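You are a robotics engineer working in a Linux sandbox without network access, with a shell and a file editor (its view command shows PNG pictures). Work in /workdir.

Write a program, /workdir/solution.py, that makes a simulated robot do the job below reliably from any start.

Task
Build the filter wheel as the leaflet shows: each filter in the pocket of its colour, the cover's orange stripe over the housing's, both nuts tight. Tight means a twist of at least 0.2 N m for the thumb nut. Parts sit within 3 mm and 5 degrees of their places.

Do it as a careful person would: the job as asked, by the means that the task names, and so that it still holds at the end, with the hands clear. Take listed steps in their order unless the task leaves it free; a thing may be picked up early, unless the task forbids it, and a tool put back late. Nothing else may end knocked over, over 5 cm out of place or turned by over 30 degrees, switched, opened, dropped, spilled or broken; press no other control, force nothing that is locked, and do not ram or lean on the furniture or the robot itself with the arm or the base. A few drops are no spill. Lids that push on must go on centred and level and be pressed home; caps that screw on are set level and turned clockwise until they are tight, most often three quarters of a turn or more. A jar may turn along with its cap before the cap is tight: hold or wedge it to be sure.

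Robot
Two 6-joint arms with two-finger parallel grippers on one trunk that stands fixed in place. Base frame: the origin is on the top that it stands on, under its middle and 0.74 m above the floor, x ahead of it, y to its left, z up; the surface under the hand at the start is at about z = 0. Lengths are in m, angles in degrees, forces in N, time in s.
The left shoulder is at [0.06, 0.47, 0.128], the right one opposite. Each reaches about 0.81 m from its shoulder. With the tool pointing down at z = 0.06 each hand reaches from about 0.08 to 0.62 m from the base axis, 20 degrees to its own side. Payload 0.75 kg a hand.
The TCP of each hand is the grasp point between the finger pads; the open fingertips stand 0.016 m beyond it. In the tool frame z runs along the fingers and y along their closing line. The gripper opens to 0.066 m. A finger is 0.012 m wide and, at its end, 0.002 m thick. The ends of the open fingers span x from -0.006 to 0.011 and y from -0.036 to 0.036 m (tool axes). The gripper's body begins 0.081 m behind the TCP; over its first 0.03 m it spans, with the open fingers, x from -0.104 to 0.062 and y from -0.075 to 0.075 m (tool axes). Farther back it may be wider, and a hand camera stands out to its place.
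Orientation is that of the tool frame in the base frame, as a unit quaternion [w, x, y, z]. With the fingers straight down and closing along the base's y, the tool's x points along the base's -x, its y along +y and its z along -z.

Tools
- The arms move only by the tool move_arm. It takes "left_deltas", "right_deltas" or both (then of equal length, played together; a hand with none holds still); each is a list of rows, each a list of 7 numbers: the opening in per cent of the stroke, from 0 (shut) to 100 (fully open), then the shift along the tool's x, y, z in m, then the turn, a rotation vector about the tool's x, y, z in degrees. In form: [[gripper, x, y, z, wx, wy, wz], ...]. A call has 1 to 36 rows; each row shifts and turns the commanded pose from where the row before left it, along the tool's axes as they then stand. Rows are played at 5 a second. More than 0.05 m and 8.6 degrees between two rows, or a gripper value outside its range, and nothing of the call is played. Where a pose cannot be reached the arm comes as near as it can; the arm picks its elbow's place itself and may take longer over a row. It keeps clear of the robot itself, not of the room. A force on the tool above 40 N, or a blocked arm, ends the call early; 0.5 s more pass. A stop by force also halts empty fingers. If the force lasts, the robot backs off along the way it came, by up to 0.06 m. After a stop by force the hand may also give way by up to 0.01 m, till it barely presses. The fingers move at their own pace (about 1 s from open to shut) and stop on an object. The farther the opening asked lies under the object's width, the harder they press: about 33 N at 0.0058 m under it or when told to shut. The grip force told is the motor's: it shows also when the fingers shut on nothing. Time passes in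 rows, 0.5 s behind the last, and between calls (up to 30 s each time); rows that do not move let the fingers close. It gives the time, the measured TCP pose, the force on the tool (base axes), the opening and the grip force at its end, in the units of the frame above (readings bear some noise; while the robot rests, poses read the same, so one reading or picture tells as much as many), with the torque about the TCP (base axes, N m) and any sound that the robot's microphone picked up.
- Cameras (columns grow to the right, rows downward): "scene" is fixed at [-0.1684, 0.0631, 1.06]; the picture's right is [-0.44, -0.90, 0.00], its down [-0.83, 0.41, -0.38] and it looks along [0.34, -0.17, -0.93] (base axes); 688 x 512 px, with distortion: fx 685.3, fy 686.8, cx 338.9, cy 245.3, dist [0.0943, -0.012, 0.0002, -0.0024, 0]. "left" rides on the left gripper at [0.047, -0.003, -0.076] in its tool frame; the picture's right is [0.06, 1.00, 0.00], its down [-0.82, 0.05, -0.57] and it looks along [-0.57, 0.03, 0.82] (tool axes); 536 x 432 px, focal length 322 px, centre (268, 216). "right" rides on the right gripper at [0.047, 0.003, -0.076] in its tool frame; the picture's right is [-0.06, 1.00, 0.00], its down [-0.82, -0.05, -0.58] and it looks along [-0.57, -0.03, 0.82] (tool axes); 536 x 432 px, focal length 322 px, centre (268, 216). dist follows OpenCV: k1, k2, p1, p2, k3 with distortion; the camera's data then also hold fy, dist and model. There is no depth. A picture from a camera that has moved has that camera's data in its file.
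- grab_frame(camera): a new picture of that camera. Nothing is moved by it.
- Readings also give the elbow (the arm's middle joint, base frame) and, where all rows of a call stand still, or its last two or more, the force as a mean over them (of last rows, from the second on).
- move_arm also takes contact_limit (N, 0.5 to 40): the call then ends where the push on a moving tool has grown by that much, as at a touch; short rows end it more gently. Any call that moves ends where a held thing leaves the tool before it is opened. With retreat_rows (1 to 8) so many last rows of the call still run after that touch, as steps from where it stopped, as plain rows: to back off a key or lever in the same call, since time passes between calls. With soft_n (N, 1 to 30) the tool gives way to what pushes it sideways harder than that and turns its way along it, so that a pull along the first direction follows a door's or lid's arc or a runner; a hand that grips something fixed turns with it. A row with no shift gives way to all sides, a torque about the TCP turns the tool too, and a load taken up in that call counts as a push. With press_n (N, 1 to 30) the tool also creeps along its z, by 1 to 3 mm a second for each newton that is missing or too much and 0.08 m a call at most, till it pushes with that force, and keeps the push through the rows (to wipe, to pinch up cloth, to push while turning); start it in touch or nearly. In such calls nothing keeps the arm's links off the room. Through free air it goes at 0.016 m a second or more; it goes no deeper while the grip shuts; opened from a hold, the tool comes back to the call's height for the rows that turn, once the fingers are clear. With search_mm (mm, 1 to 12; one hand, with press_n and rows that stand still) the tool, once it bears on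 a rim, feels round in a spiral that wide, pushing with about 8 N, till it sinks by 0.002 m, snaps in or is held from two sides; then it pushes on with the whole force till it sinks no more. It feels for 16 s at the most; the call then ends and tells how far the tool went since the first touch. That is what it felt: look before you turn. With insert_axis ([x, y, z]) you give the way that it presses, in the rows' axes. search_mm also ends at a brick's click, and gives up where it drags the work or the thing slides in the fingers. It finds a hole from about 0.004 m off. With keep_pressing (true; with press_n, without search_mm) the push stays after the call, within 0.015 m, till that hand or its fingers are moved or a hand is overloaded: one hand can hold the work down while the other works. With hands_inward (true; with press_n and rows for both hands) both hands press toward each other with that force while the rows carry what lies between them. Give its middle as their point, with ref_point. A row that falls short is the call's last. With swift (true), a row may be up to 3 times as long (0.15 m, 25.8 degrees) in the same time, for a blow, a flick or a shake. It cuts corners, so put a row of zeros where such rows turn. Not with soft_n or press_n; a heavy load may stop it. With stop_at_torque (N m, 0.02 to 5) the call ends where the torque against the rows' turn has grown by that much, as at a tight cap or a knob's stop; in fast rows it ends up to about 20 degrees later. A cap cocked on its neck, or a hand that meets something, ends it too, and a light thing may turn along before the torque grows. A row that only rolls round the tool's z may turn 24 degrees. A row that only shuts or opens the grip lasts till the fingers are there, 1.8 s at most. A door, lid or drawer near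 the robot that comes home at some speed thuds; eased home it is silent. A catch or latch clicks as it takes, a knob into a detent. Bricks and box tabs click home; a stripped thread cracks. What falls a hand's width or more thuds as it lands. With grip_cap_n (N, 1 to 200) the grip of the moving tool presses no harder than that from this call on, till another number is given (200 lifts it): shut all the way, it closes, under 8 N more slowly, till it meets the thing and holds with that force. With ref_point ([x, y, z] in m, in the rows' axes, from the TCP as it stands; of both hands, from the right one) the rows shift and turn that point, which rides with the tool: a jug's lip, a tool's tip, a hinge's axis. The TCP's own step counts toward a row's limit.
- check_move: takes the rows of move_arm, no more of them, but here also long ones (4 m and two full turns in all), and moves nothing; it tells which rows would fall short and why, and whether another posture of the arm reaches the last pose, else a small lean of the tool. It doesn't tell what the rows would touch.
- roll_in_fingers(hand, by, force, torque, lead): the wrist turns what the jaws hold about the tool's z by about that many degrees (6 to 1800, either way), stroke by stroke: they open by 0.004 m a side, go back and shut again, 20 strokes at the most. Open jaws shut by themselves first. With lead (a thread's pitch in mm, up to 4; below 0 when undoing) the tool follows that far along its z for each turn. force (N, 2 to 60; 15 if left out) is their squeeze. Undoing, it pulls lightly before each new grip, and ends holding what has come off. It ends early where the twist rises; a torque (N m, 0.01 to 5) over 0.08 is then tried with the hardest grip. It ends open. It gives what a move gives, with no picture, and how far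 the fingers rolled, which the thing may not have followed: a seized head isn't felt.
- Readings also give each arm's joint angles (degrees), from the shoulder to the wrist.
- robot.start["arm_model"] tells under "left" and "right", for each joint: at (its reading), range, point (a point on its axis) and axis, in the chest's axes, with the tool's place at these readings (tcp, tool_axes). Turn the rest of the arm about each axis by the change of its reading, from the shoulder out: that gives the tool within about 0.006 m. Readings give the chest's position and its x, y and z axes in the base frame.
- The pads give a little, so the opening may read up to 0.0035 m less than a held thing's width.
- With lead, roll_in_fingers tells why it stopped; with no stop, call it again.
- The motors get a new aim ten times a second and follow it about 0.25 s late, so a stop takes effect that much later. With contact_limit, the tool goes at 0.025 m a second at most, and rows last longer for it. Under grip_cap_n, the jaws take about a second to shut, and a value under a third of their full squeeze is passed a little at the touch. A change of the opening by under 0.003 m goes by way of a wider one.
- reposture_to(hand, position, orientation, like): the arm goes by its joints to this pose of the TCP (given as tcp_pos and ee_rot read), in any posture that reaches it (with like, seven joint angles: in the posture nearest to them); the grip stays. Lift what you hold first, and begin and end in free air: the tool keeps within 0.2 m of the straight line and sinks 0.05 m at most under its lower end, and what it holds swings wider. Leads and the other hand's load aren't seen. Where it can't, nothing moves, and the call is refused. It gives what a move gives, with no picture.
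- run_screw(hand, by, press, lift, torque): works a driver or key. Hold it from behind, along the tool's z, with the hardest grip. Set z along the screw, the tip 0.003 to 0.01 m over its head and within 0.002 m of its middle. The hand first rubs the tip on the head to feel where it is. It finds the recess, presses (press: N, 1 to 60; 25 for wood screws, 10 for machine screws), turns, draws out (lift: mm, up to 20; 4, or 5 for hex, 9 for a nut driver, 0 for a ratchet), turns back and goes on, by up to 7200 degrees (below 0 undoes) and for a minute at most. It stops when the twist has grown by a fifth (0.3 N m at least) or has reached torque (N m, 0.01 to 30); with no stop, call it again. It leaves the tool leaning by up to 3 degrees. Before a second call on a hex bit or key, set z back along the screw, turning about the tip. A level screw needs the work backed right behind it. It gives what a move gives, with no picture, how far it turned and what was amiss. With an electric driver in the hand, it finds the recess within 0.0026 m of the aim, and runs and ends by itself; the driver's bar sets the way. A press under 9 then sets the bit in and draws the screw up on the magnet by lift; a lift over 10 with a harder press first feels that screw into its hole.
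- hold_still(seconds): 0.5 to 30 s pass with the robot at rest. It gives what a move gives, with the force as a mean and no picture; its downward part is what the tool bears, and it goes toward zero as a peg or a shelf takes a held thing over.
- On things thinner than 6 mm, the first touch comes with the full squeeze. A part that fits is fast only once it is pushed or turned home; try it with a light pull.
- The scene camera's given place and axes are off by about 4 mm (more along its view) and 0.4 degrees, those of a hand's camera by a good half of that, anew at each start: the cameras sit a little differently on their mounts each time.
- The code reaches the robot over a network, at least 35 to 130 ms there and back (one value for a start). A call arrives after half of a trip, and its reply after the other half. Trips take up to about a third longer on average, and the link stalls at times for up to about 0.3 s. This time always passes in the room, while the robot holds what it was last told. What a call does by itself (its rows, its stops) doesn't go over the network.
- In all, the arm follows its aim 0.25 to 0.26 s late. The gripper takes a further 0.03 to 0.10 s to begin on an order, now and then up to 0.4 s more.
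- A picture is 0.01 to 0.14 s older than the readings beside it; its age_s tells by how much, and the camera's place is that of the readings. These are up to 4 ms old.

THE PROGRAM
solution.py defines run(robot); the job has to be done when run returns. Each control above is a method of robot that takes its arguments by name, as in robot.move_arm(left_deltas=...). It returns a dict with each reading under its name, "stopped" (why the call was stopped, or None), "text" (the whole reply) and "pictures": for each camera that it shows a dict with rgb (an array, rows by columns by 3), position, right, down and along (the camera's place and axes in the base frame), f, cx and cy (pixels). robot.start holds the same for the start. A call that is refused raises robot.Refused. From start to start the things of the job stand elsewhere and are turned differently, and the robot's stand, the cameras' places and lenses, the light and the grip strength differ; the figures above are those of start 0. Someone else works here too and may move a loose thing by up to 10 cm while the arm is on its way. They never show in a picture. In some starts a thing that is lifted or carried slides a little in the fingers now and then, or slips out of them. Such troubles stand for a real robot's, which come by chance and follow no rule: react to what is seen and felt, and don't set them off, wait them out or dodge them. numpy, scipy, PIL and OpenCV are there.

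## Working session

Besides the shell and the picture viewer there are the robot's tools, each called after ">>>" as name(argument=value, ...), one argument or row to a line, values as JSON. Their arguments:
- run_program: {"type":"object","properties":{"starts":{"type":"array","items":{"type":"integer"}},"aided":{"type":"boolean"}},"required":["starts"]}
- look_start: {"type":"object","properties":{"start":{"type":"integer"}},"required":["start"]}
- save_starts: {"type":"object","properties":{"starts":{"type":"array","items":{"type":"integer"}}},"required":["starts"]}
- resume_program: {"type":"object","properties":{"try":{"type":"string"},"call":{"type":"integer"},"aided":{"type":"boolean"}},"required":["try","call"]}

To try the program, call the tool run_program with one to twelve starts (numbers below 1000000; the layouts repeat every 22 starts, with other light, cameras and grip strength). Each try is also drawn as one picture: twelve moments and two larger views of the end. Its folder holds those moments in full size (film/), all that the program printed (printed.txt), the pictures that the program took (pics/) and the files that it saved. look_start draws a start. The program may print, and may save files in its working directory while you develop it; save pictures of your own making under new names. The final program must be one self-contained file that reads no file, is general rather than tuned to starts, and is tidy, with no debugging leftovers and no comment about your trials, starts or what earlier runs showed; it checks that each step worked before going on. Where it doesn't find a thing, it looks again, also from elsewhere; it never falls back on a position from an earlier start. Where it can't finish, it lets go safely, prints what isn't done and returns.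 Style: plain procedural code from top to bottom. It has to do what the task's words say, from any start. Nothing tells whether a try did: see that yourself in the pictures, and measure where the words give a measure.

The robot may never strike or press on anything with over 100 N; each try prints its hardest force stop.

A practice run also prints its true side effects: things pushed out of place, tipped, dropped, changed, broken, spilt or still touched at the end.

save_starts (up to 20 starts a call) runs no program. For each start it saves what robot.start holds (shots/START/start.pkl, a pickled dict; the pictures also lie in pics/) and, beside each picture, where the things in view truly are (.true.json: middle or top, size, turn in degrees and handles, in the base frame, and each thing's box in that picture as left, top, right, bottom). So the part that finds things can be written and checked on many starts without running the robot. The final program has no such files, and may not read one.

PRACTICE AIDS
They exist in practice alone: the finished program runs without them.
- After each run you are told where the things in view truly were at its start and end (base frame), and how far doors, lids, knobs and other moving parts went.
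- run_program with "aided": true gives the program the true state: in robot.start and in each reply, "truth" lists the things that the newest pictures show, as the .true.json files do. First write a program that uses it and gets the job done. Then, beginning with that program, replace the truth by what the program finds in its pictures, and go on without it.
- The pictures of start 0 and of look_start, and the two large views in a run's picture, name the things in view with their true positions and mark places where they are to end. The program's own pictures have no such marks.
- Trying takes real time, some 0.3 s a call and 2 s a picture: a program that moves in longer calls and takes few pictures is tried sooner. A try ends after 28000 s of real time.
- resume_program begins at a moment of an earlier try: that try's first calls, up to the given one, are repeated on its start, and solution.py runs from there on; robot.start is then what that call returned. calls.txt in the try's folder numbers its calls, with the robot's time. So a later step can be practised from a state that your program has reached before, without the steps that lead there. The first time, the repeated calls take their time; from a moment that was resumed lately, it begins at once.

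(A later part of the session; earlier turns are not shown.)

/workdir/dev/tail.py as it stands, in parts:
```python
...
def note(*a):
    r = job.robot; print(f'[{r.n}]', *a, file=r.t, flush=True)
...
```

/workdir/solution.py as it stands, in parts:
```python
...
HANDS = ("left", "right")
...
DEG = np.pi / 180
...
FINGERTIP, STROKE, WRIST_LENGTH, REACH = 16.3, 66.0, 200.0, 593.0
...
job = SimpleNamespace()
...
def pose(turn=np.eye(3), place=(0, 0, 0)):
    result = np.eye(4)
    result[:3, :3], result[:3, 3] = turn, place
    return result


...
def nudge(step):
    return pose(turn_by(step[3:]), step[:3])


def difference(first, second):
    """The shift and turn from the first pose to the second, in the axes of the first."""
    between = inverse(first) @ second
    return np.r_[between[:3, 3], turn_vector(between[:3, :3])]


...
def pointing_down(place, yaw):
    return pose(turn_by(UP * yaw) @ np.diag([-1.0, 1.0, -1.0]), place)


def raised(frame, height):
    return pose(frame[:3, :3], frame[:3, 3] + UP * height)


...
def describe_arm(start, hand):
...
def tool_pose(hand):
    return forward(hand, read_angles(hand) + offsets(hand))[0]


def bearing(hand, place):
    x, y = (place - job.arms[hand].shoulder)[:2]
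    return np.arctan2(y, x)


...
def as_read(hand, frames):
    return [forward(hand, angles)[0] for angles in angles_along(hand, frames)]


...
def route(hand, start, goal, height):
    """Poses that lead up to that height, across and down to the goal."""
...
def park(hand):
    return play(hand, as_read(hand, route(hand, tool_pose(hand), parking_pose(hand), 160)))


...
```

```bash
cd /workdir; cut -c1-250 runs/018_start1101/trace.txt | sed -n 1,62p
```

```text
[2]   fit find_mount n=93 share=0.94 at [-2.59 -4.21 82.75] yaw=-87.2 tilt=34.8 moved [ 2.9  -3.01 -5.8 ] [ 0.06 -0.16  0.11] sd [0.03 0.03 0.06]
[2] = find_mount [left] -> True 
[4]   fit find_mount n=98 share=0.98 at [ 1.65 -5.   85.47] yaw=-92.8 tilt=35.0 moved [ 2.05  2.03 -3.12] [-0.01 -0.01 -0.08] sd [0.03 0.03 0.07]
[4] = find_mount [right] -> True 
[7] = survey [view] -> None [[housing <268.7 -28.8 0.0 y0.2 t0.0>] [disc <313.5 192.0 0.0 y-8.0 t0.0>] [red <121.4 -356.6 0.0 y-0.0 t0.0>] [yellow <314.8 -440.5 0.0 y-0.0 t0.0>] [green <239.2 324.6 0.0 y-0.0 t0.0>] [blue <155.9 -206.7 0.0 y-0.0 t0.0>
[7] ## calibrate [right] t=10.2
[9] = best_fit [view housing [<268.7 -28.8 0.0 y0.2 t0.0>] [10 10 3 4]] -> fit<261.9 -22.4 1.0 y1.1 t3.8> n=223 s=0.92 
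[9] = learn_offsets [right fit<261.9 -22.4 1.0 y1.1 t3.8> n=223 s=0.92] -> None <275.3 -35.4 0.0 y0.3 t0.0> [ 0.    0.    0.    0.    0.    0.    0.22  0.03  0.02 -3.23  1.01  1.23]
[11] = best_fit [view housing [<275.3 -35.4 0.0 y0.3 t0.0> <276.8 -36.2 0.0 y0.1 t0.0>] [10 10 3 4]] -> fit<276.9 -36.2 1.1 y0.1 t0.1> n=262 s=0.81 
[11] = learn_offsets [right fit<276.9 -36.2 1.1 y0.1 t0.1> n=262 s=0.81] -> None <276.7 -36.9 0.0 y0.3 t0.0> [ 0.    0.    0.    0.    0.    0.    0.28 -0.04  0.2  -3.53  0.94  1.19]
[13] = best_fit [view housing [<276.7 -36.9 0.0 y0.3 t0.0>] [10 10 3 4]] -> fit<276.0 -36.3 -0.5 y0.1 t0.3> n=234 s=0.88 
[13] = learn_offsets [right fit<276.0 -36.3 -0.5 y0.1 t0.3> n=234 s=0.88] -> None <275.2 -35.6 0.0 y0.2 t0.0> [ 0.    0.    0.    0.    0.    0.    0.49 -0.11  0.27 -3.54  0.81  1.47]
[15] = best_fit [view housing [<275.2 -35.6 0.0 y0.2 t0.0> <275.7 -33.9 0.0 y0.1 t0.0>] [10 10 3 4]] -> fit<275.7 -33.9 1.0 y0.1 t0.4> n=216 s=0.82 
[15] = learn_offsets [right fit<275.7 -33.9 1.0 y0.1 t0.4> n=216 s=0.82] -> None <275.8 -34.8 0.0 y0.1 t0.0> [ 0.    0.    0.    0.    0.    0.    0.5   0.06  0.09 -3.6   0.91  1.55]
[15] = calibrate [right] -> None 
[15] ## calibrate [left] t=36.2
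[18] = best_fit [view housing [<275.8 -34.8 0.0 y0.1 t0.0>] [10 10 3 4]] -> fit<272.0 -29.5 1.5 y-1.4 t0.7> n=220 s=0.89 
[18] = learn_offsets [left fit<272.0 -29.5 1.5 y-1.4 t0.7> n=220 s=0.89] -> None <275.2 -33.9 0.0 y0.1 t0.0> [ 0.13  0.22 -0.07 -0.39 -0.86  1.46  0.61  0.14 -0.03 -3.59  0.94  1.65]
[20] = best_fit [view housing [<275.2 -33.9 0.0 y0.1 t0.0> <277.2 -33.1 0.0 y-0.2 t0.0>] [10 10 3 4]] -> fit<277.1 -33.1 -0.2 y-0.2 t0.7> n=202 s=0.70 
[20] = learn_offsets [left fit<277.1 -33.1 -0.2 y-0.2 t0.7> n=202 s=0.70] -> None <274.1 -32.0 0.0 y0.0 t0.0> [ 0.39  0.19 -0.08 -0.58 -0.42  1.82  0.81  0.31 -0.31 -3.56  0.99  1.89]
[22] = best_fit [view housing [<274.1 -32.0 0.0 y0.0 t0.0>] [10 10 3 4]] -> fit<273.8 -31.4 0.1 y-0.0 t0.2> n=261 s=0.88 
[22] = learn_offsets [left fit<273.8 -31.4 0.1 y-0.0 t0.2> n=261 s=0.88] -> None <274.4 -31.9 0.0 y-0.0 t0.0> [ 0.38  0.29 -0.27 -0.64 -0.32  1.77  0.79  0.35 -0.36 -3.56  1.01  1.93]
[24] = best_fit [view housing [<274.4 -31.9 0.0 y-0.0 t0.0> <274.3 -33.2 0.0 y-0.1 t0.0>] [10 10 3 4]] -> fit<274.3 -33.2 -0.0 y-0.1 t0.4> n=241 s=0.93 
[24] = learn_offsets [left fit<274.3 -33.2 -0.0 y-0.1 t0.4> n=241 s=0.93] -> None <274.6 -32.0 0.0 y-0.1 t0.0> [ 0.36  0.38 -0.4  -0.68 -0.16  1.75  0.76  0.34 -0.36 -3.56  1.01  1.93]
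[24] = calibrate [left] -> None 
[24] ## install [disc <274.6 -32.0 12.0 y-0.1 t0.0>] t=69.4
[24] = choose_grip [disc <313.5 192.0 0.0 y-8.0 t0.0> <274.6 -32.0 12.0 y-0.1 t0.0>] -> grip(left cost=0.0 yaw=300 lean=0 seat=<274.6 -32.0 12.0 y-0.1 t0.0>) 
[26] = best_fit [view disc [<313.5 192.0 0.0 y-8.0 t0.0> <321.0 189.0 0.0 y-8.0 t0.0>] [10 10 3 4]] -> fit<321.6 189.0 1.4 y-9.7 t0.0> n=336 s=0.97 
[28]   settle left True calls 2 goal [322.88 186.83  53.71] miss [0.81 0.58 0.46] [ 0.1  -0.12 -0.06]
[29] = best_fit [view disc [<321.6 189.0 1.4 y-9.7 t0.0>] [3 2 2 2]] -> fit<321.4 189.2 1.2 y-9.7 t0.2> n=291 s=0.99 
[30]   settle left True calls 1 goal [322.67 187.    53.51] miss [ 0.6  -0.35 -0.16] [0.06 0.19 0.14]
[31] = shift_up [left -25.16] -> True tool<322.4 186.3 28.9 y-60.0 t0.1> op=45.1 F=[1.5, -0.7, 4.1] Tz=-0.08
[32] = set_opening [left 0] -> None tool<321.3 186.8 27.8 y-60.1 t0.2> op=29.1 F=[1.2, 0.4, 5.7] Tz=-0.01
[33] = shift_up [left 50 10] -> True tool<317.4 191.0 63.6 y-60.1 t2.3> op=29.1 F=[0.8, -1.4, -9.4] Tz=-0.05 held=[ 1.9   1.35 26.58] part<316.9 194.1 37.1 y-9.7 t2.0>
[33] = pick_up [disc <313.5 192.0 0.0 y-8.0 t0.0> grip(left cost=0.0 yaw=300 lean=0 seat=<274.6 -32.0 12.0 y-0.1 t0.0>)] -> True 
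[36]   settle left True calls 2 goal [274.96 -34.37  70.58] miss [-0.62  0.36  0.28] [ 0.01 -0.14 -0.07]
[37] = best_fit [view disc [<275.3 -32.4 43.7 y0.0 t0.1>] [3 3 4 3]] -> fit<274.6 -33.4 43.7 y0.4 t1.1> n=231 s=0.97 
[37] = check_load [left] -> view tool<275.6 -34.6 70.3 y-50.4 t0.3> op=29.1 F=[-0.5, -0.8, 2.2] Tz=-0.05 held=[ 1.58  0.16 26.63] part<274.6 -33.4 43.7 y0.4 t1.1>
[41]   settle left True calls 4 goal [275.99 -33.65  70.6 ] miss [-0.35 -0.4  -0.67] [-0.06 -0.08 -0.07]
[42] = shift_up [left -36.17 3] -> True tool<276.4 -33.2 38.2 y-50.6 t1.3> op=29.0 F=[3.1, -3.8, 11.0] Tz=-0.01 held=[ 1.58  0.16 26.63] part<275.0 -31.6 11.7 y0.2 t0.1>
[43] = best_fit [view disc [<275.0 -31.6 11.7 y0.2 t0.1>] [3 3 4 3]] -> fit<274.9 -31.4 11.8 y1.7 t0.4> n=230 s=0.95 
[43] = check_load [left] -> view tool<276.4 -33.2 38.2 y-50.6 t1.3> op=29.0 F=[3.1, -3.8, 11.0] Tz=-0.01 held=[ 1.83  0.19 26.48] part<274.9 -31.4 11.8 y1.7 t0.4>
[43] = set_down [left <274.6 -32.0 12.0 y-0.1 t0.0> False] -> True 
[44] = set_opening [left 45.00] -> None tool<276.3 -33.0 38.0 y-50.7 t1.3> op=45.5 F=[-1.5, 1.2, 0.3] Tz=0.03 held=[ 1.83  0.19 26.48] part<274.8 -31.2 11.6 y1.6 t0.4>
[45] = shift_up [left 60 10] -> True tool<274.1 -32.6 76.8 y-50.6 t2.9> op=45.5 F=[1.2, 0.4, -4.7] Tz=0.01
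[46]   fit sits_well n=298 share=0.99 at [274.66 -31.22  11.28] yaw=1.6 tilt=0.1 moved [ 0.04  0.82 -0.72] [ 0.02 -0.07  1.68] sd [0.02 0.02 0.06]
[46] = sits_well [left disc <274.6 -32.0 12.0 y-0.1 t0.0>] -> <274.7 -31.2 11.3 y1.6 t0.1> 
[46] = install [disc <274.6 -32.0 12.0 y-0.1 t0.0>] -> left 
[46] ## install [red <316.6 -30.0 14.0 y1.6 t0.1>] t=110.7
[46] = choose_grip [red <121.4 -356.6 0.0 y-0.0 t0.0> <316.6 -30.0 14.0 y1.6 t0.1>] -> grip(right cost=5.1 yaw=260 lean=0 seat=<316.6 -30.0 14.0 y1.6 t0.1>) 
[48] = best_fit [view red [<121.4 -356.6 0.0 y-0.0 t0.0> <124.5 -359.5 0.0 y-0.0 t0.0>] [10 10 3 4]] -> fit<122.9 -362.1 -1.7 y0.6 t12.1> n=119 s=0.88 
[49]    > move_arm None | clock: 120.6 / right hand out of reach, approached as far as the arm can: row 3 (row 3: the arm would meet the robot's body; short by 0.003 m and 1.0 degrees)
[50]    > move_arm None | clock: 121.8 / right hand out of reach, approached as far as the arm can: row 3 (row 3: the arm would meet the robot's body; short by 0.007 m and 1.0 degrees)
[51]    > move_arm None | clock: 123.0 / right hand out of reach, approached as far as the arm can: row 3 (row 3: the arm would meet the robot's body; short by 0.004 m and 1.0 degrees)
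[52]    > move_arm None | clock: 124.2 / right hand out of reach, approached as far as the arm can: row 3 (row 3: the arm would meet the robot's body; short by 0.005 m and 1.0 degrees)
[53]    > move_arm None | clock: 125.3 / right hand out of reach, approached as far as the arm can: row 3 (row 3: the arm would meet the robot's body; short by 0.006 m and 1.0 degrees)
[53]   settle right False calls 5 goal [ 123.32 -363.1    47.43] miss [  6.79   8.91 -15.44] [-2.12  2.41 -1.08]
[54] = best_fit [view red [<122.9 -362.1 -1.7 y-100.9 t12.1>] [3 2 2 2]] -> fit<122.8 -363.7 -3.1 y-101.1 t14.0> n=88 s=0.67 
[55]    > move_arm None | clock: 126.7 / right hand out of reach, approached as far as the arm can: row 3 (row 3: the arm would meet the robot's body; short by 0.007 m and 1.0 degrees)
[56]    > move_arm None | clock: 127.9 / right hand out of reach, approached as far as the arm can: row 3 (row 3: the arm would meet the robot's body; short by 0.007 m and 1.0 degrees)
[57]    > move_arm None | clock: 129.0 / right hand out of reach, approached as far as the arm can: row 3 (row 3: the arm would meet the robot's body; short by 0.006 m and 1.0 degrees)
[58]    > move_arm None | clock: 130.2 / right hand out of reach, approached as far as the arm can: row 3 (row 3: the arm would meet the robot's body; short by 0.009 m and 2.0 degrees)
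```

```bash
cd /workdir; cat > dev/tr.sh <<'E'
#!/bin/bash
# tr.sh RUN from to [grep pattern] : compact trace
awk -v a=${2:-0} -v b=${3:-99999} '{n=substr($1,2)+0; if($1 !~ /^\[[0-9]+\]$/ || (n>=a && n<=b)) print}' runs/$1*/trace.txt | grep -E "${4:-.}" | sed -E 's/\[view ([a-z]+) \[.*\]\] ->/\1 ->/; s/ sd \[.*//; s/-> None tool/tool/; s/= //; s/ +/ /g; s/move_arm None \| clock: [0-9.]+ \/ //; s/approached as far as the arm can: //' | cut -c1-${W:-190}
E
chmod +x dev/tr.sh; dev/tr.sh 018_start1101 59 200 'best_fit|choose|pick_up|survey'|head -20; python dev/replay.py 018_start1101 48 54 >/dev/null;  dev/tr.sh 018_start1102 24 300 'best_fit|choose|fit |set_down|check_load|False|>  *move|##' | grep -v 'pick_up.*True' | head -90
```

```text
[61] pick_up [red <121.4 -356.6 0.0 y-0.0 t0.0> grip(right cost=5.1 yaw=260 lean=0 seat=<316.6 -30.0 14.0 y1.6 t0.1>)] -> False 
[61] choose_grip [red <122.8 -363.7 -3.1 y-101.1 t14.0> <316.6 -30.0 14.0 y1.6 t0.1>] -> grip(right cost=34.5 yaw=60 lean=0 seat=<316.6 -30.0 14.0 y1.6 t0.1>) 
[64] best_fit red -> fit<125.1 -359.2 1.5 y-100.6 t0.3> n=128 s=0.88 
[67] best_fit red -> fit<125.1 -359.3 1.0 y60.0 t0.3> n=136 s=0.93 
[70] pick_up [red <122.8 -363.7 -3.1 y-101.1 t14.0> grip(right cost=34.5 yaw=60 lean=0 seat=<316.6 -30.0 14.0 y1.6 t0.1>)] -> False 
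[70] choose_grip [red <125.1 -359.3 1.0 y60.0 t0.3> <316.6 -30.0 14.0 y1.6 t0.1>] -> grip(right cost=17.6 yaw=220 lean=0 seat=<316.6 -30.0 14.0 y1.6 t0.1>) 
[72] pick_up [red <125.1 -359.3 1.0 y60.0 t0.3> grip(right cost=17.6 yaw=220 lean=0 seat=<316.6 -30.0 14.0 y1.6 t0.1>)] -> False 
[72] choose_grip [red <125.1 -359.3 1.0 y60.0 t0.3> <316.6 -30.0 14.0 y1.6 t0.1>] -> grip(right cost=33.7 yaw=60 lean=0 seat=<316.6 -30.0 14.0 y1.6 t0.1>) 
[75] best_fit red -> fit<127.1 -355.9 -1.3 y60.1 t11.1> n=119 s=0.92 
[77] best_fit red -> fit<125.3 -359.2 1.1 y60.2 t0.7> n=133 s=0.92 
[80] pick_up [red <125.1 -359.3 1.0 y60.0 t0.3> grip(right cost=33.7 yaw=60 lean=0 seat=<316.6 -30.0 14.0 y1.6 t0.1>)] -> False 
[80] choose_grip [red <125.3 -359.2 1.1 y60.2 t0.7> <316.6 -30.0 14.0 y1.6 t0.1>] -> grip(right cost=37.2 yaw=220 lean=0 seat=<316.6 -30.0 14.0 y1.6 t0.1>) 
[82] pick_up [red <125.3 -359.2 1.1 y60.2 t0.7> grip(right cost=37.2 yaw=220 lean=0 seat=<316.6 -30.0 14.0 y1.6 t0.1>)] -> False 
[82] choose_grip [red <125.3 -359.2 1.1 y60.2 t0.7> <316.6 -30.0 14.0 y1.6 t0.1>] -> grip(right cost=44.7 yaw=290 lean=0 seat=<316.6 -30.0 14.0 y1.6 t0.1>) 
[84] pick_up [red <125.3 -359.2 1.1 y60.2 t0.7> grip(right cost=44.7 yaw=290 lean=0 seat=<316.6 -30.0 14.0 y1.6 t0.1>)] -> False 
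[84] choose_grip [red <125.3 -359.2 1.1 y60.2 t0.7> <316.6 -30.0 14.0 y1.6 t0.1>] -> grip(right cost=52.7 yaw=150 lean=0 seat=<316.6 -30.0 14.0 y1.6 t0.1>) 
[86] pick_up [red <125.3 -359.2 1.1 y60.2 t0.7> grip(right cost=52.7 yaw=150 lean=0 seat=<316.6 -30.0 14.0 y1.6 t0.1>)] -> False 
[86] choose_grip [red <125.3 -359.2 1.1 y60.2 t0.7> <316.6 -30.0 14.0 y1.6 t0.1>] -> grip(right cost=53.4 yaw=60 lean=0 seat=<316.6 -30.0 14.0 y1.6 t0.1>) 
[88] best_fit red -> fit<125.2 -359.2 1.5 y0.1 t1.1> n=129 s=0.88 
[91] best_fit red -> fit<125.2 -359.1 1.0 y60.0 t0.2> n=138 s=0.95 
[24] best_fit housing -> fit<278.1 21.0 0.4 y0.4 t0.3> n=247 s=0.95 
[24] ## install [disc <278.3 22.2 12.0 y0.4 t0.0>] t=71.4
[24] choose_grip [disc <486.0 325.5 0.0 y36.0 t0.0> <278.3 22.2 12.0 y0.4 t0.0>] -> grip(left cost=0.0 yaw=340 lean=0 seat=<278.3 22.2 12.0 y0.4 t0.0>) 
[26] best_fit disc -> fit<480.5 326.3 0.6 y35.7 t0.4> n=324 s=0.98 
[30] best_fit disc -> fit<479.9 326.1 0.4 y35.7 t0.4> n=289 s=0.97 
[40] best_fit disc -> fit<277.5 22.2 43.2 y0.7 t1.2> n=236 s=0.99 
[40] check_load [left] -> view tool<278.4 21.0 71.6 y-54.9 t0.7> op=29.3 F=[-3.5, 6.3, -1.6] Tz=-0.04 held=[ 1.44 0.24 28.39] part<277.5 22.2 43.2 y0.7 t1.2>
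[45] settle left False calls 5 goal [279.6 20.51 72.34] miss [0.42 0.47 2.12] [ 0.28 0.18 -0.12]
[47] best_fit disc -> fit<277.9 22.5 12.3 y0.5 t1.3> n=232 s=0.97 
[47] check_load [left] -> view tool<279.5 20.5 40.6 y-54.9 t1.9> op=29.3 F=[1.1, -0.7, 5.6] Tz=-0.02 held=[ 1.78 0.22 28.33] part<277.9 22.5 12.3 y0.5 t1.3>
[47] set_down [left <278.3 22.2 12.0 y0.4 t0.0> False] -> True 
[50] fit sits_well n=308 share=0.98 at [278.29 22.72 11.61] yaw=0.5 tilt=0.3 moved [-0.03 0.48 -0.39] [ 0.21 -0.16 0.08]
[50] ## install [red <320.3 23.1 14.4 y0.5 t0.3>] t=120.3
[50] choose_grip [red <100.7 -313.3 0.0 y-0.0 t0.0> <320.3 23.1 14.4 y0.5 t0.3>] -> grip(right cost=1.1 yaw=80 lean=0 seat=<320.3 23.1 14.4 y0.5 t0.3>) 
[53] best_fit red -> fit<103.4 -319.0 0.8 y-0.1 t0.6> n=127 s=0.87 
[56] best_fit red -> fit<103.3 -318.7 0.5 y80.0 t0.4> n=142 s=0.97 
[64] best_fit red -> fit<320.6 22.6 34.6 y0.4 t0.3> n=92 s=0.89 
[64] check_load [right] -> view tool<323.0 22.6 57.6 y0.1 t0.6> op=26.5 F=[0.8, 1.0, 3.6] Tz=0.04 held=[ 2.14 -0.11 22.98] part<320.6 22.6 34.6 y0.4 t0.3>
[64] fit disc_in n=166 share=0.97 at [277.92 21.93 11.82] yaw=0.6 tilt=0.2 moved [-0.37 -0.79 0.21] [-0.27 0.01 0.06]
[67] best_fit red -> fit<320.1 22.0 13.0 y0.5 t0.6> n=98 s=0.92 
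[67] check_load [right] -> view tool<322.6 21.7 38.8 y0.2 t0.9> op=26.5 F=[-2.1, -5.5, 7.6] Tz=0.0 held=[ 2.29 -0.06 25.88] part<320.1 22.0 13.0 y0.5 t0.6>
[67] set_down [right <320.3 23.1 14.4 y0.5 t0.3> False] -> True 
[70] fit disc_in n=193 share=0.96 at [277.91 22.03 11.94] yaw=-1.4 tilt=0.2 moved [-0.01 0.1 0.12] [ 0.07 -0. -2. ]
[70] fit sits_well n=94 share=0.94 at [319.61 20.85 14.57] yaw=0.5 tilt=0.1 moved [-0.28 -0.12 -0.17] [-0.01 0.14 0. ]
[70] ## install [yellow <289.9 -18.2 14.7 y-73.4 t0.2>] t=157.9
[70] choose_grip [yellow <221.8 -129.4 0.0 y-0.0 t0.0> <289.9 -18.2 14.7 y-73.4 t0.2>] -> grip(right cost=0.7 yaw=60 lean=0 seat=<289.9 -18.2 14.7 y-73.4 t0.2>) 
[72] best_fit yellow -> fit<225.6 -131.2 -2.3 y0.4 t10.5> n=130 s=0.98 
[76] best_fit yellow -> fit<224.3 -132.6 -1.3 y59.8 t4.2> n=104 s=0.73 
[87] best_fit yellow -> fit<288.8 -16.7 34.1 y-73.3 t3.9> n=100 s=0.98 
[87] check_load [right] -> view tool<289.9 -22.0 56.1 y-73.2 t4.4> op=26.5 F=[-1.4, -2.2, 1.2] Tz=0.06 held=[ 3.82 -0.05 22.36] part<288.8 -16.7 34.1 y-73.3 t3.9>
[87] fit disc_in n=146 share=0.95 at [278.22 22.26 12.25] yaw=-1.4 tilt=0.1 moved [0.3 0.23 0.32] [-0. 0.04 0.02]
[92] settle right False calls 5 goal [291.36 -21.86 57.29] miss [ 1.41 -1.04 -1.22] [-0.11 0.04 -0. ]
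[94] best_fit yellow -> fit<292.4 -17.4 13.2 y-73.8 t0.0> n=102 s=1.00 
[94] check_load [right] -> view tool<293.5 -21.3 35.6 y-73.7 t0.7> op=26.5 F=[2.0, 1.4, 8.2] Tz=0.07 held=[ 3.78 -0.09 22.38] part<292.4 -17.4 13.2 y-73.8 t0.0>
[94] set_down [right <289.9 -18.2 14.7 y-73.4 t0.2> False] -> True 
[97] fit disc_in n=128 share=0.97 at [278.35 22.61 11.65] yaw=-1.5 tilt=0.0 moved [ 0.12 0.36 -0.6 ] [ 0.01 0.08 -0.05]
[97] fit sits_well n=98 share=0.98 at [290.35 -17.13 14.11] yaw=-73.4 tilt=0.2 moved [-0.48 0.2 -0.23] [-0.09 0.21 0. ]
[97] ## install [green <243.7 -1.2 14.3 y-145.5 t0.0>] t=206.1
[97] choose_grip [green <257.2 188.0 0.0 y-0.0 t0.0> <243.7 -1.2 14.3 y-145.5 t0.0>] -> grip(left cost=0.2 yaw=300 lean=0 seat=<243.7 -1.2 14.3 y-145.5 t0.0>) 
[100] best_fit green -> fit<253.5 185.0 -1.4 y0.1 t0.2> n=127 s=0.86 
[104] best_fit green -> fit<253.2 184.8 -1.2 y-60.0 t0.1> n=142 s=0.97 
[116] best_fit green -> fit<243.9 -0.1 34.9 y-145.3 t0.2> n=88 s=0.87 
[116] check_load [left] -> view tool<241.3 -1.9 58.4 y-145.2 t0.2> op=26.2 F=[1.2, -2.1, 3.9] Tz=-0.01 held=[ 3.25 0.05 23.49] part<243.9 -0.1 34.9 y-145.3 t0.2>
[116] fit disc_in n=143 share=0.95 at [278.75 22.4 12.16] yaw=-1.5 tilt=0.3 moved [ 0.4 -0.2 0.51] [-0.15 -0.24 -0.06]
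[119] best_fit green -> fit<243.0 -1.2 13.3 y-145.5 t0.8> n=82 s=0.81 
[119] check_load [left] -> view tool<240.7 -2.9 37.1 y-145.4 t0.1> op=26.2 F=[1.9, -3.5, 5.3] Tz=-0.02 held=[ 2.9 0.02 23.86] part<243.0 -1.2 13.3 y-145.5 t0.8>
[119] set_down [left <243.7 -1.2 14.3 y-145.5 t0.0> False] -> True 
[122] fit disc_in n=155 share=0.95 at [278.84 22.18 12.09] yaw=-2.4 tilt=0.2 moved [ 0.1 -0.22 -0.07] [ 0.06 0.06 -0.91]
[122] fit sits_well n=86 share=0.86 at [244.14 -0.46 14.51] yaw=-145.5 tilt=0.1 moved [-0.57 -0.3 -0.18] [-0.01 0.14 0. ]
[122] ## install [blue <245.9 48.3 14.6 y141.6 t0.2>] t=254.5
[122] choose_grip [blue <234.2 -378.3 0.0 y-0.0 t0.0> <245.9 48.3 14.6 y141.6 t0.2>] -> grip(right cost=0.2 yaw=30 lean=0 seat=<245.9 48.3 14.6 y141.6 t0.2>) 
[124] best_fit blue -> fit<237.8 -383.1 0.7 y0.3 t1.8> n=128 s=0.89 
[126] best_fit blue -> fit<237.4 -382.9 0.9 y30.0 t0.5> n=138 s=0.95 
[137] best_fit blue -> fit<245.4 47.9 34.9 y141.6 t0.4> n=98 s=0.95 
[137] check_load [right] -> view tool<242.9 49.9 58.7 y141.7 t0.4> op=26.6 F=[0.5, 2.7, 3.3] Tz=0.01 held=[ 3.08 0.03 23.75] part<245.4 47.9 34.9 y141.6 t0.4>
[137] fit disc_in n=145 share=0.96 at [279.08 21.99 11.96] yaw=-2.3 tilt=0.2 moved [ 0.24 -0.18 -0.13] [ 0.14 -0.01 0.18]
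[142] settle right False calls 5 goal [243.37 50.05 58.26] miss [ 0.77 1.19 -0.79] [ 0.06 -0.18 0.14]
[144] best_fit blue -> fit<246.3 48.5 12.8 y141.2 t0.4> n=94 s=0.91 
[144] check_load [right] -> view tool<243.6 50.4 36.6 y141.3 t0.7> op=26.6 F=[3.9, 9.1, 10.8] Tz=-0.02 held=[ 2.98 0.04 23.82] part<246.3 48.5 12.8 y141.2 t0.4>
[144] set_down [right <245.9 48.3 14.6 y141.6 t0.2> False] -> True 
[147] fit disc_in n=159 share=0.95 at [279.29 21.56 11.46] yaw=-1.1 tilt=0.1 moved [ 0.23 -0.42 -0.5 ] [-0.04 0.1 1.18]
[147] fit sits_well n=94 share=0.94 at [245.96 46.47 13.88] yaw=141.6 tilt=0.2 moved [-0.4 0.21 -0.21] [0.04 0.17 0. ]
[147] ## install [purple <293.0 61.3 14.2 y70.9 t0.1>] t=302.2
[147] choose_grip [purple <395.4 201.3 0.0 y-0.0 t0.0> <293.0 61.3 14.2 y70.9 t0.1>] -> grip(left cost=0.6 yaw=320 lean=0 seat=<293.0 61.3 14.2 y70.9 t0.1>) 
[150] best_fit purple -> fit<394.2 197.7 -3.6 y-0.5 t10.9> n=117 s=0.88 
[152] best_fit purple -> fit<391.4 200.2 -0.2 y-39.5 t0.4> n=140 s=0.96 
[157] settle left False calls 5 goal [393.29 198.62 49.07] miss [-1.48 0.31 0.5 ] [-0.16 0.38 -0.03]
[167] best_fit purple -> fit<293.5 61.2 31.5 y70.7 t1.0> n=106 s=0.97 
[167] check_load [left] -> view tool<294.5 63.4 60.1 y70.7 t0.3> op=26.2 F=[1.8, -2.0, 4.6] Tz=-0.07 held=[ 2.28 0.25 28.55] part<293.5 61.2 31.5 y70.7 t1.0>
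[167] fit disc_in n=114 share=0.92 at [278.03 22.19 12.23] yaw=-1.3 tilt=0.1 moved [-1.27 0.61 0.78] [-0.08 0.1 -0.22]
[170] best_fit purple -> fit<292.3 61.7 12.9 y71.0 t0.3> n=107 s=0.97 
[170] check_load [left] -> view tool<293.0 64.1 41.6 y71.1 t1.0> op=26.2 F=[1.2, -1.0, 6.1] Tz=0.02 held=[ 2.1 0.16 28.72] part<292.3 61.7 12.9 y71.0 t0.3>
[170] set_down [left <293.0 61.3 14.2 y70.9 t0.1> False] -> True 
[173] fit disc_in n=105 share=0.90 at [277.84 21.83 11.92] yaw=-2.0 tilt=0.0 moved [-0.18 -0.37 -0.31] [ 0.02 0.04 -0.7 ]
[173] fit sits_well n=86 share=0.86 at [291.82 61.06 14.47] yaw=70.9 tilt=0.1 moved [-0.35 0.28 -0.12] [-0.01 0.11 0. ]
[173] ## install [cover <278.3 22.2 32.0 y0.4 t0.0>] t=352.8
[173] choose_grip [cover <368.8 -218.8 0.0 y-73.0 t0.0> <278.3 22.2 32.0 y0.4 t0.0>] -> grip(right cost=2.4 yaw=110 lean=0 seat=<278.3 22.2 32.0 y0.4 t0.0>) 
[176] best_fit cover -> fit<371.7 -222.4 1.0 y-72.4 t0.6> n=204 s=0.88 
[179] best_fit cover -> fit<371.4 -222.7 0.7 y-72.4 t0.6> n=192 s=0.82 
[184] > move_arm stopped in row 7 (right hand): the held thing left the tool; the commanded pose is now the measured one | clock: 379.1 / stopped in row 7 (right hand): the held thing left t
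[184] check_load [right] tool<369.0 -242.1 115.1 y116.9 t1.4> op=0.1 F=[10.8, 7.0, 0.2] Tz=-0.02 held=[-37.37 -2.92 25.97] part<354.2 -207.7 89.0 y-65.6 t1.2>
[184] set_down [right <278.3 22.2 32.0 y0.4 t0.0> False] -> False 
[184] ## put_back [right] t=379.1
[189] choose_grip [cover <363.5 -232.5 0.0 y-71.7 t0.0> <278.3 22.2 32.0 y0.4 t0.0>] -> grip(right cost=2.4 yaw=110 lean=0 seat=<278.3 22.2 32.0 y0.4 t0.0>) 
[191] best_fit cover -> fit<366.2 -236.4 0.5 y-71.1 t0.6> n=192 s=0.83 
[194] best_fit cover -> None 
[194] pick_up [cover <363.5 -232.5 0.0 y-71.7 t0.0> grip(right cost=2.4 yaw=110 lean=0 seat=<278.3 22.2 32.0 y0.4 t0.0>)] -> False 
[197] choose_grip [cover <282.2 -194.8 0.0 y-74.4 t0.0> <278.3 22.2 32.0 y0.4 t0.0>] -> grip(right cost=9.9 yaw=50 lean=0 seat=<278.3 22.2 32.0 y0.4 t0.0>) 
[199] best_fit cover -> fit<283.6 -199.3 0.7 y-74.0 t0.6> n=145 s=0.82 
[201] best_fit cover -> fit<283.6 -199.4 0.5 y-73.9 t0.4> n=123 s=0.83 
```

```bash
cd /workdir; dev/tr.sh 018_start1102 202 330 | grep -v 'settle.*True\|set_opening\|best_fit' | W=170 cut -c1-175 | head -70; dev/tr.sh 018_start1102 330 999 'roll|tighten|sits|set_down' | tail -22 | cut -c1-150
```

```text
[203] shift_up [right -24.29] -> True tool<296.2 -237.4 26.4 y49.7 t0.3> op=51.0 F=[1.5, 2.0, 4.6] Tz=0.07
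[205] shift_up [right 50 10] -> True tool<289.0 -242.2 63.6 y49.7 t2.0> op=35.3 F=[-0.5, 0.1, -8.0] Tz=-0.01 held=[-21.66 33.75 24.69] part<276.6 -204.4 38.5 y-73.9 t1.9>
[205] pick_up [cover <282.2 -194.8 0.0 y-74.4 t0.0> grip(right cost=9.9 yaw=50 lean=0 seat=<278.3 22.2 32.0 y0.4 t0.0>)] -> True 
[212] check_load [right] -> view tool<319.0 24.0 86.1 y124.2 t0.6> op=35.3 F=[2.2, 3.3, 2.9] Tz=0.03 held=[-22.04 34.76 24.66] part<277.7 22.5 61.7 y0.2 t0.3>
[217] settle right False calls 5 goal [319.49 23.91 86.6 ] miss [ 0.98 -0.13 -0.81] [ 0.33 -0.09 -0.34]
[218] shift_up [right -34.15 3] -> True tool<320.6 23.9 56.9 y124.5 t0.5> op=35.3 F=[-1.3, -4.2, 6.8] Tz=0.05 held=[-22.04 34.76 24.66] part<279.4 22.2 32.3 y0.6 t0.1>
[219] check_load [right] -> view tool<320.6 23.9 56.9 y124.5 t0.5> op=35.3 F=[-1.3, -4.2, 6.8] Tz=0.05 held=[-23.6 33.32 25.56] part<279.8 24.3 31.3 y-2.6 t1.6>
[219] set_down [right <278.3 22.2 32.0 y0.4 t0.0> False] -> True 
[221] shift_up [right 60 10] -> True tool<316.7 23.4 97.2 y124.5 t1.9> op=50.5 F=[-3.0, -4.8, -4.3] Tz=0.04
[222] fit sits_well n=125 share=0.77 at [279.14 21.79 31.69] yaw=0.1 tilt=0.5 moved [ 0.81 -0.46 -0.31] [ 0.12 -0.52 -0.27]
[222] sits_well [right cover <278.3 22.2 32.0 y0.4 t0.0>] -> <279.1 21.8 31.7 y0.1 t0.5> 
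[222] install [cover <278.3 22.2 32.0 y0.4 t0.0>] -> right 
[222] ## install [nut <338.8 -37.3 43.4 y135.4 t0.0>] t=452.6
[222] choose_grip [nut <145.6 137.9 0.0 y-0.0 t0.0> <338.8 -37.3 43.4 y135.4 t0.0>] -> None 
[222] choose_grip [nut <339.2 204.2 0.0 y-0.0 t0.0> <338.8 -37.3 43.4 y135.4 t0.0>] -> None 
[222] handover_spot [nut <145.6 137.9 0.0 y-0.0 t0.0>] -> <110.0 0.0 0.0 y-0.0 t0.0> 
[222] choose_grip [nut <145.6 137.9 0.0 y-0.0 t0.0> <110.0 0.0 0.0 y-0.0 t0.0>] -> grip(left cost=0.3 yaw=280 lean=0 seat=<110.0 0.0 0.0 y-0.0 t0.0>) 
[229] shift_up [left -26.00] -> True tool<142.4 131.0 21.5 y-80.0 t0.4> op=40.1 F=[-0.9, -0.7, 5.2] Tz=-0.01
[231] shift_up [left 50 10] -> True tool<140.4 136.8 57.0 y-80.0 t2.1> op=24.8 F=[0.2, -0.8, -8.1] Tz=0.04 held=[ 1.01 0.32 20.85] part<140.4 138.6 36.1 y-80.0 t0.8>
[231] pick_up [nut <145.6 137.9 0.0 y-0.0 t0.0> grip(left cost=0.3 yaw=280 lean=0 seat=<110.0 0.0 0.0 y-0.0 t0.0>)] -> True 
[235] check_load [left] -> view tool<111.7 -0.7 36.9 y0.4 t1.6> op=24.8 F=[0.4, -2.5, 2.8] Tz=0.04 held=[ 1.37 -0.03 20.65] part<109.8 -0.6 16.3 y0.4 t1.2>
[239] shift_up [left -19.85 3] -> True tool<111.1 -0.1 20.7 y0.1 t0.6> op=24.8 F=[1.5, -2.0, 11.2] Tz=-0.02 held=[ 1.37 -0.03 20.65] part<109.5 -0.0 0.0 y0.1 t0.1>
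[240] check_load [left] -> view tool<111.1 -0.1 20.7 y0.1 t0.6> op=24.8 F=[1.5, -2.0, 11.2] Tz=-0.02 held=[ 1.33 0.04 20.55] part<109.6 0.1 0.1 y0.1 t0.3>
[240] set_down [left <110.0 0.0 0.0 y-0.0 t0.0> True] -> True 
[242] shift_up [left 60 10] -> True tool<109.5 7.1 59.9 y0.0 t2.7> op=41.0 F=[1.0, 0.0, -6.4] Tz=-0.03
[242] choose_grip [nut <339.2 204.2 0.0 y-0.0 t0.0> <338.8 -37.3 43.4 y135.4 t0.0>] -> None 
[242] choose_grip [nut <110.0 0.0 0.0 y-0.0 t0.0> <338.8 -37.3 43.4 y135.4 t0.0>] -> grip(right cost=0.2 yaw=80 lean=0 seat=<338.8 -37.3 43.4 y135.4 t0.0>) 
[253] shift_up [right -26.14] -> True tool<109.4 0.7 19.9 y80.0 t0.3> op=40.0 F=[0.2, 3.1, 3.9] Tz=0.02
[255] shift_up [right 50 10] -> True tool<108.1 -5.1 51.6 y79.8 t2.5> op=24.2 F=[0.2, 0.6, -7.9] Tz=-0.02 held=[-0.83 -1.24 19.83] part<109.3 -5.4 31.7 y80.0 t0.8>
[255] pick_up [nut <110.0 0.0 0.0 y-0.0 t0.0> grip(right cost=0.2 yaw=80 lean=0 seat=<338.8 -37.3 43.4 y135.4 t0.0>)] -> True 
[259] check_load [right] -> view tool<337.9 -37.6 80.3 y135.1 t1.6> op=24.3 F=[2.2, 1.5, 3.8] Tz=0.02 held=[ 0.73 -0.03 20.06] part<338.7 -38.5 60.3 y135.3 t1.8>
[263] > move_arm stopped in row 7 (right hand): the force on the tool changed by as much as was asked; the commanded pose now lies on the row's line, as far along as the tool 
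[263] shift_up [right -19.32 3] -> False tool<338.4 -36.8 72.6 y134.9 t0.3> op=24.3 F=[-7.8, -12.0, -2.9] Tz=0.0 held=[ 0.73 -0.03 20.06] part<338.9 -37.3 52.5 y135.1 t0.3>
[264] check_load [right] -> view tool<338.4 -36.8 72.6 y134.9 t0.3> op=24.3 F=[-7.8, -12.0, -2.9] Tz=0.0 held=[ 1.2 0.32 19.21] part<339.0 -37.9 53.4 y135.1 t3.6>
[265] shift_up [right 25.00 10] -> True tool<337.9 -37.4 86.8 y134.9 t1.4> op=24.3 F=[-1.6, -3.2, -6.0] Tz=0.01 held=[ 1.2 0.32 19.21] part<338.2 -38.8 67.6 y135.1 t4.6>
[268] check_load [right] -> view tool<339.0 -38.4 80.3 y135.5 t3.5> op=24.3 F=[0.4, 0.4, 4.6] Tz=0.03 held=[ 1.17 0.29 19.21] part<339.6 -38.2 61.1 y135.7 t0.1>
[270] shift_up [right -20.92 3] -> True tool<339.0 -38.4 62.8 y135.1 t3.4> op=24.3 F=[4.2, 5.2, 12.1] Tz=0.04 held=[ 1.17 0.29 19.21] part<339.5 -38.3 43.5 y135.3 t0.0>
[271] check_load [right] -> view tool<339.0 -38.4 62.8 y135.1 t3.4> op=24.3 F=[4.2, 5.2, 12.1] Tz=0.04 held=[ 1.22 0.41 19.33] part<339.5 -38.4 43.4 y135.3 t0.5>
[271] set_down [right <338.8 -37.3 43.4 y135.4 t0.0> False] -> True 
[273] shift_up [right 60 10] -> True tool<334.8 -40.2 98.7 y135.4 t2.5> op=40.3 F=[0.9, 1.1, -5.4] Tz=0.0
[274] fit sits_well n=111 share=0.98 at [339.51 -37.67 42.95] yaw=135.4 tilt=0.6 moved [-0.79 -0.28 -0.45] [-0.49 0.31 0. ]
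[274] sits_well [right nut <338.8 -37.3 43.4 y135.4 t0.0>] -> <339.5 -37.7 42.9 y135.4 t0.6> 
[274] install [nut <338.8 -37.3 43.4 y135.4 t0.0>] -> right 
[274] ## tighten [right <338.8 -37.3 43.4 y135.4 t0.0>] t=549.5
[278] shift_up [right -18.83] -> True tool<336.7 -37.1 64.3 y-147.9 t0.3> op=40.3 F=[1.4, 2.5, 4.7] Tz=0.08
[279] regrip [right <338.8 -37.3 43.4 y-0.0 t0.0>] -> True tool<338.1 -38.7 63.3 y-148.2 t0.4> op=24.5 F=[1.8, 2.0, 5.6] Tz=-0.02
[280] roll [right 280 10] -> True tool<339.7 -38.9 62.5 y-68.1 t0.6> op=24.5 F=[-6.1, -11.3, -1.4] Tz=0.0
[282] shift_up [right 22 10] -> True tool<335.5 -39.4 72.3 y-67.9 t2.1> op=40.3 F=[-2.7, -4.0, -5.1] Tz=0.01
[285] shift_up [right -18.62] -> True tool<337.5 -37.1 65.6 y-147.8 t0.3> op=40.3 F=[1.0, 2.8, 4.6] Tz=0.02
[286] regrip [right <338.8 -37.3 42.6 y-0.0 t0.0>] -> True tool<338.7 -38.2 65.0 y-148.0 t0.3> op=24.4 F=[2.6, 3.8, 7.0] Tz=0.0
[287] roll [right 280 10] -> True tool<339.3 -38.3 63.9 y-67.4 t0.2> op=24.4 F=[0.8, 1.7, 4.5] Tz=0.01
[289] shift_up [right 22 10] -> True tool<335.5 -40.4 71.6 y-67.9 t1.9> op=40.5 F=[-4.0, -4.7, -4.4] Tz=0.0
[295] settle right False calls 5 goal [338.76 -37.32 81.65] miss [-0.27 -0.89 -2.5 ] [0.12 0.14 0.04]
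[296] shift_up [right -20.50] -> True tool<338.4 -36.3 63.5 y-147.8 t0.2> op=40.5 F=[1.4, 1.7, 4.7] Tz=0.04
[297] regrip [right <338.8 -37.3 41.8 y-0.0 t0.0>] -> True tool<338.4 -38.4 60.6 y-148.0 t0.5> op=24.5 F=[-4.3, -7.5, 1.6] Tz=0.03
[298] roll [right 280 10] -> True tool<339.5 -38.5 60.1 y-67.5 t0.5> op=24.5 F=[-0.9, -1.6, 6.4] Tz=0.07
[300] shift_up [right 22 10] -> True tool<336.4 -41.0 66.8 y-67.5 t2.2> op=40.4 F=[0.0, 0.1, -5.8] Tz=0.01
[303] shift_up [right -17.82] -> True tool<338.4 -36.5 63.6 y-147.8 t0.4> op=40.4 F=[1.6, 1.9, 3.9] Tz=0.01
[304] regrip [right <338.8 -37.3 41.1 y-0.0 t0.0>] -> True tool<339.6 -37.4 62.9 y-148.1 t0.4> op=24.9 F=[2.3, 1.6, 6.4] Tz=-0.02
[305] roll [right 280 10] -> True tool<338.9 -37.4 61.5 y-67.4 t0.6> op=24.9 F=[2.0, 3.2, 5.7] Tz=-0.02
[307] shift_up [right 22 10] -> True tool<335.2 -39.6 67.6 y-68.0 t2.1> op=39.9 F=[-1.2, -1.6, -6.4] Tz=0.03
[311] shift_up [right -17.22] -> True tool<337.6 -36.9 62.7 y-147.8 t0.1> op=39.9 F=[1.7, 2.3, 4.9] Tz=0.04
[312] regrip [right <338.8 -37.3 40.3 y-0.0 t0.0>] -> True tool<338.4 -38.5 61.2 y-148.2 t0.4> op=24.7 F=[-3.7, -5.8, 3.5] Tz=0.02
[313] roll [right 280 10] -> True tool<339.3 -38.7 60.4 y-67.5 t0.4> op=24.7 F=[-1.7, -3.3, 1.4] Tz=0.03
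[315] shift_up [right 22 10] -> True tool<335.7 -41.3 68.3 y-67.6 t2.1> op=40.2 F=[0.3, -2.0, -4.4] Tz=0.01
[318] shift_up [right -17.71] -> True tool<338.1 -36.8 63.1 y-147.7 t0.3> op=40.2 F=[1.0, 2.0, 4.8] Tz=0.01
[319] regrip [right <338.8 -37.3 39.5 y-0.0 t0.0>] -> True tool<339.2 -37.9 62.0 y-147.9 t0.4> op=24.3 F=[1.6, 1.8, 6.0] Tz=0.01
[320] roll [right 280 10] -> True tool<339.0 -37.9 61.0 y-67.5 t0.3> op=24.3 F=[-0.2, -2.8, 1.7] Tz=0.02
[322] shift_up [right 22 10] -> True tool<334.8 -40.5 69.4 y-67.5 t2.1> op=40.5 F=[-1.6, -2.5, -5.4] Tz=-0.01
[327] shift_up [right -19.56] -> True tool<338.1 -36.1 61.3 y-147.8 t0.2> op=40.5 F=[2.6, 2.5, 4.6] Tz=0.02
[337] roll [right 280 10] -> False tool<338.8 -37.4 59.8 y-17.8 t0.2> op=24.1 F=[-2.9, -3.8, -1.2] Tz=-0.19
[338] roll [right 3 1.50] -> True tool<338.6 -37.5 59.5 y-17.8 t0.2> op=24.1 F=[5.3, 7.8, 4.6] Tz=0.21
[339] roll [right 3 1.50] -> True tool<338.8 -37.6 59.5 y-20.0 t0.3> op=24.1 F=[-4.6, -7.7, -5.2] Tz=0.32
[340] roll [right 3 1.50] -> True tool<338.7 -37.6 59.5 y-22.9 t0.3> op=24.1 F=[3.1, 3.8, 0.9] Tz=0.33
[341] roll [right 3 1.50] -> True tool<338.9 -37.7 59.5 y-26.0 t0.3> op=24.0 F=[1.0, 1.1, -0.6] Tz=0.35
[343] tighten [right <338.8 -37.3 43.4 y135.4 t0.0>] -> True 
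[363] set_down [left <217.9 81.8 43.4 y-44.6 t0.0> False] -> True 
[366] fit sits_well n=106 share=0.94 at [217.66 82.19 42.45] yaw=-44.6 tilt=0.8 moved [-0.43 0.11 -0.95] [-0.53 -0.58 0. ]
[366] sits_well [left nut <217.9 81.8 43.4 y-44.6 t0.0>] -> <217.7 82.2 42.4 y-44.6 t0.8> 
[366] ## tighten [left <217.9 81.8 43.4 y-44.6 t0.0>] t=741.9
[371] roll [left 280 10] -> True tool<216.8 82.1 64.6 y167.4 t0.3> op=24.3 F=[-1.5, 3.5, 6.6] Tz=0.09
[378] roll [left 280 10] -> True tool<217.4 82.1 62.9 y167.8 t0.1> op=24.7 F=[-0.6, 3.5, 3.7] Tz=-0.02
[385] roll [left 280 10] -> True tool<216.8 82.0 60.3 y167.7 t0.5> op=24.9 F=[-1.5, 3.6, 2.6] Tz=0.11
[396] roll [left 280 10] -> True tool<217.3 82.0 61.4 y167.8 t0.3> op=24.9 F=[3.9, -8.7, 8.2] Tz=0.05
[405] roll [left 280 10] -> True tool<216.1 82.1 58.5 y167.7 t0.2> op=24.5 F=[1.1, -2.7, 4.3] Tz=0.06
[415] roll [left 280 10] -> True tool<218.3 81.7 58.4 y168.1 t0.4> op=24.4 F=[1.3, 0.1, 1.3] Tz=0.06
[424] roll [left 280 10] -> True tool<217.4 81.9 58.3 y167.8 t0.3> op=24.5 F=[1.7, -0.4, 5.5] Tz=0.06
[435] roll [left 280 10] -> False tool<218.6 82.7 56.5 y-141.9 t0.6> op=24.5 F=[1.0, -0.3, 0.0] Tz=-0.22
[436] roll [left 3 1.50] -> True tool<218.8 82.7 56.5 y-141.8 t0.6> op=24.5 F=[-1.0, 1.4, -1.6] Tz=0.21
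[437] roll [left 3 1.50] -> True tool<218.7 82.7 56.5 y-144.2 t0.6> op=24.5 F=[-1.2, 2.7, -1.1] Tz=0.3
[438] roll [left 3 1.50] -> True tool<218.8 82.8 56.2 y-147.0 t0.6> op=24.5 F=[-0.8, 1.0, -0.6] Tz=0.36
[440] tighten [left <217.9 81.8 43.4 y-44.6 t0.0>] -> True 
```

```bash
cd /workdir; cat > src/x_chk.py <<'E'
def run(robot):
    job.robot, job.reply = robot, robot.start
    job.errors = np.zeros(15)
    job.arms = {hand: describe_arm(robot.start, hand) for hand in HANDS}
    for hand in HANDS: park(hand)
    shown=set()
    def chk(hand,p,tw,lean):
        yaw=bearing(hand,np.array(p))+tw*DEG
        g=pointing_down((p[0],p[1],8),yaw)@nudge((0,0,0,0,lean*DEG,0))@pose(place=(-2.5,0,-FINGERTIP))
        fr=as_read(hand,route(hand,tool_pose(hand),raised(g,60),105)+[g])
        fr=fr[:-3:3]+fr[-3:]
        rows=[];a=job.arms[hand].aim
        for f in fr:
            d=difference(a,f);rows.append([65,*(d[:3]/1000).tolist(),*(d[3:]/DEG).tolist()]);a=f
        r=robot.check_move(**{hand+'_deltas':rows})
        import re
        key=re.sub(r'[0-9.]+','N',r['text'])
        if key not in shown and len(shown)<5: shown.add(key);note(len(rows),{k:v for k,v in r.items() if k!='pictures'})
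        return r['text'],len(rows)
    def sym(t):
        t,n=t
        return '.' if 'short' not in t else ('X' if f'row {n}' in t else 'o')
    for r in (110,125,140,160,190):
        for lean in (0,8,-8,15):
            p=(60+r*.5,-470+r*.866,0)
            note('base',r,lean,''.join(sym(chk('right',p,tw,lean)) for tw in range(-150,151,30)))
    for hand,p in (('left',(15,90,0)),('left',(82,18,0)),('right',(82,18,0)),('left',(83,-58,0)),('left',(-3,200,0)),('left',(110,0,0)),('left',(160,23,0)),('left',(140,23,0))):
        note(hand,p,''.join(sym(chk(hand,p,tw,0)) for tw in range(-150,151,30)))
E
cat src/[1-4]_*.py src/x_chk.py > solution.py; sed '/^def _brief/,/^_wrap(.learn_offsets/d' dev/tail.py >> solution.py
```

```text
(no output)
```

>>> run_program(
  starts=[1101],
  aided=true,
)

```text
start 1101: the program ran to its end; ended at 45 s after 310 calls; force stops 0; side effects: none; picture: runs/019_start1101/film.png
truly, at the start (base frame, m): filter disc middle [0.32, 0.191, 0.012], turned -100.0 degrees; red filter middle [0.127, -0.357, 0.009], turned -92.0 degrees; yellow filter middle [0.32, -0.442, 0.009], turned -1.0 degrees; green filter middle [0.246, 0.323, 0.009], turned -158.0 degrees; blue filter middle [0.162, -0.207, 0.009], turned -87.0 degrees; purple filter middle [0.036, 0.191, 0.009], turned 64.0 degrees; clear cover middle [0.326, -0.265, 0.011], turned 6.0 degrees; thumb nut middle [0.168, 0.005, 0.008], turned 16.0 degrees; thumb nut middle [0.186, 0.053, 0.008], turned -4.0 degrees; leaflet middle [0.607, -0.013, 0.133], turned -78.0 degrees
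truly, at the end (base frame, m): filter disc middle [0.32, 0.191, 0.012], turned -100.0 degrees; red filter middle [0.127, -0.357, 0.009], turned -92.0 degrees; yellow filter middle [0.32, -0.442, 0.009], turned -1.0 degrees; green filter middle [0.246, 0.323, 0.009], turned -158.0 degrees; blue filter middle [0.162, -0.207, 0.009], turned -87.0 degrees; purple filter middle [0.036, 0.191, 0.009], turned 64.0 degrees; clear cover middle [0.326, -0.265, 0.011], turned 6.0 degrees; thumb nut middle [0.168, 0.005, 0.008], turned 16.0 degrees; thumb nut middle [0.186, 0.053, 0.008], turned -4.0 degrees
calls 310 clock 6.9 cpu 23.1
```

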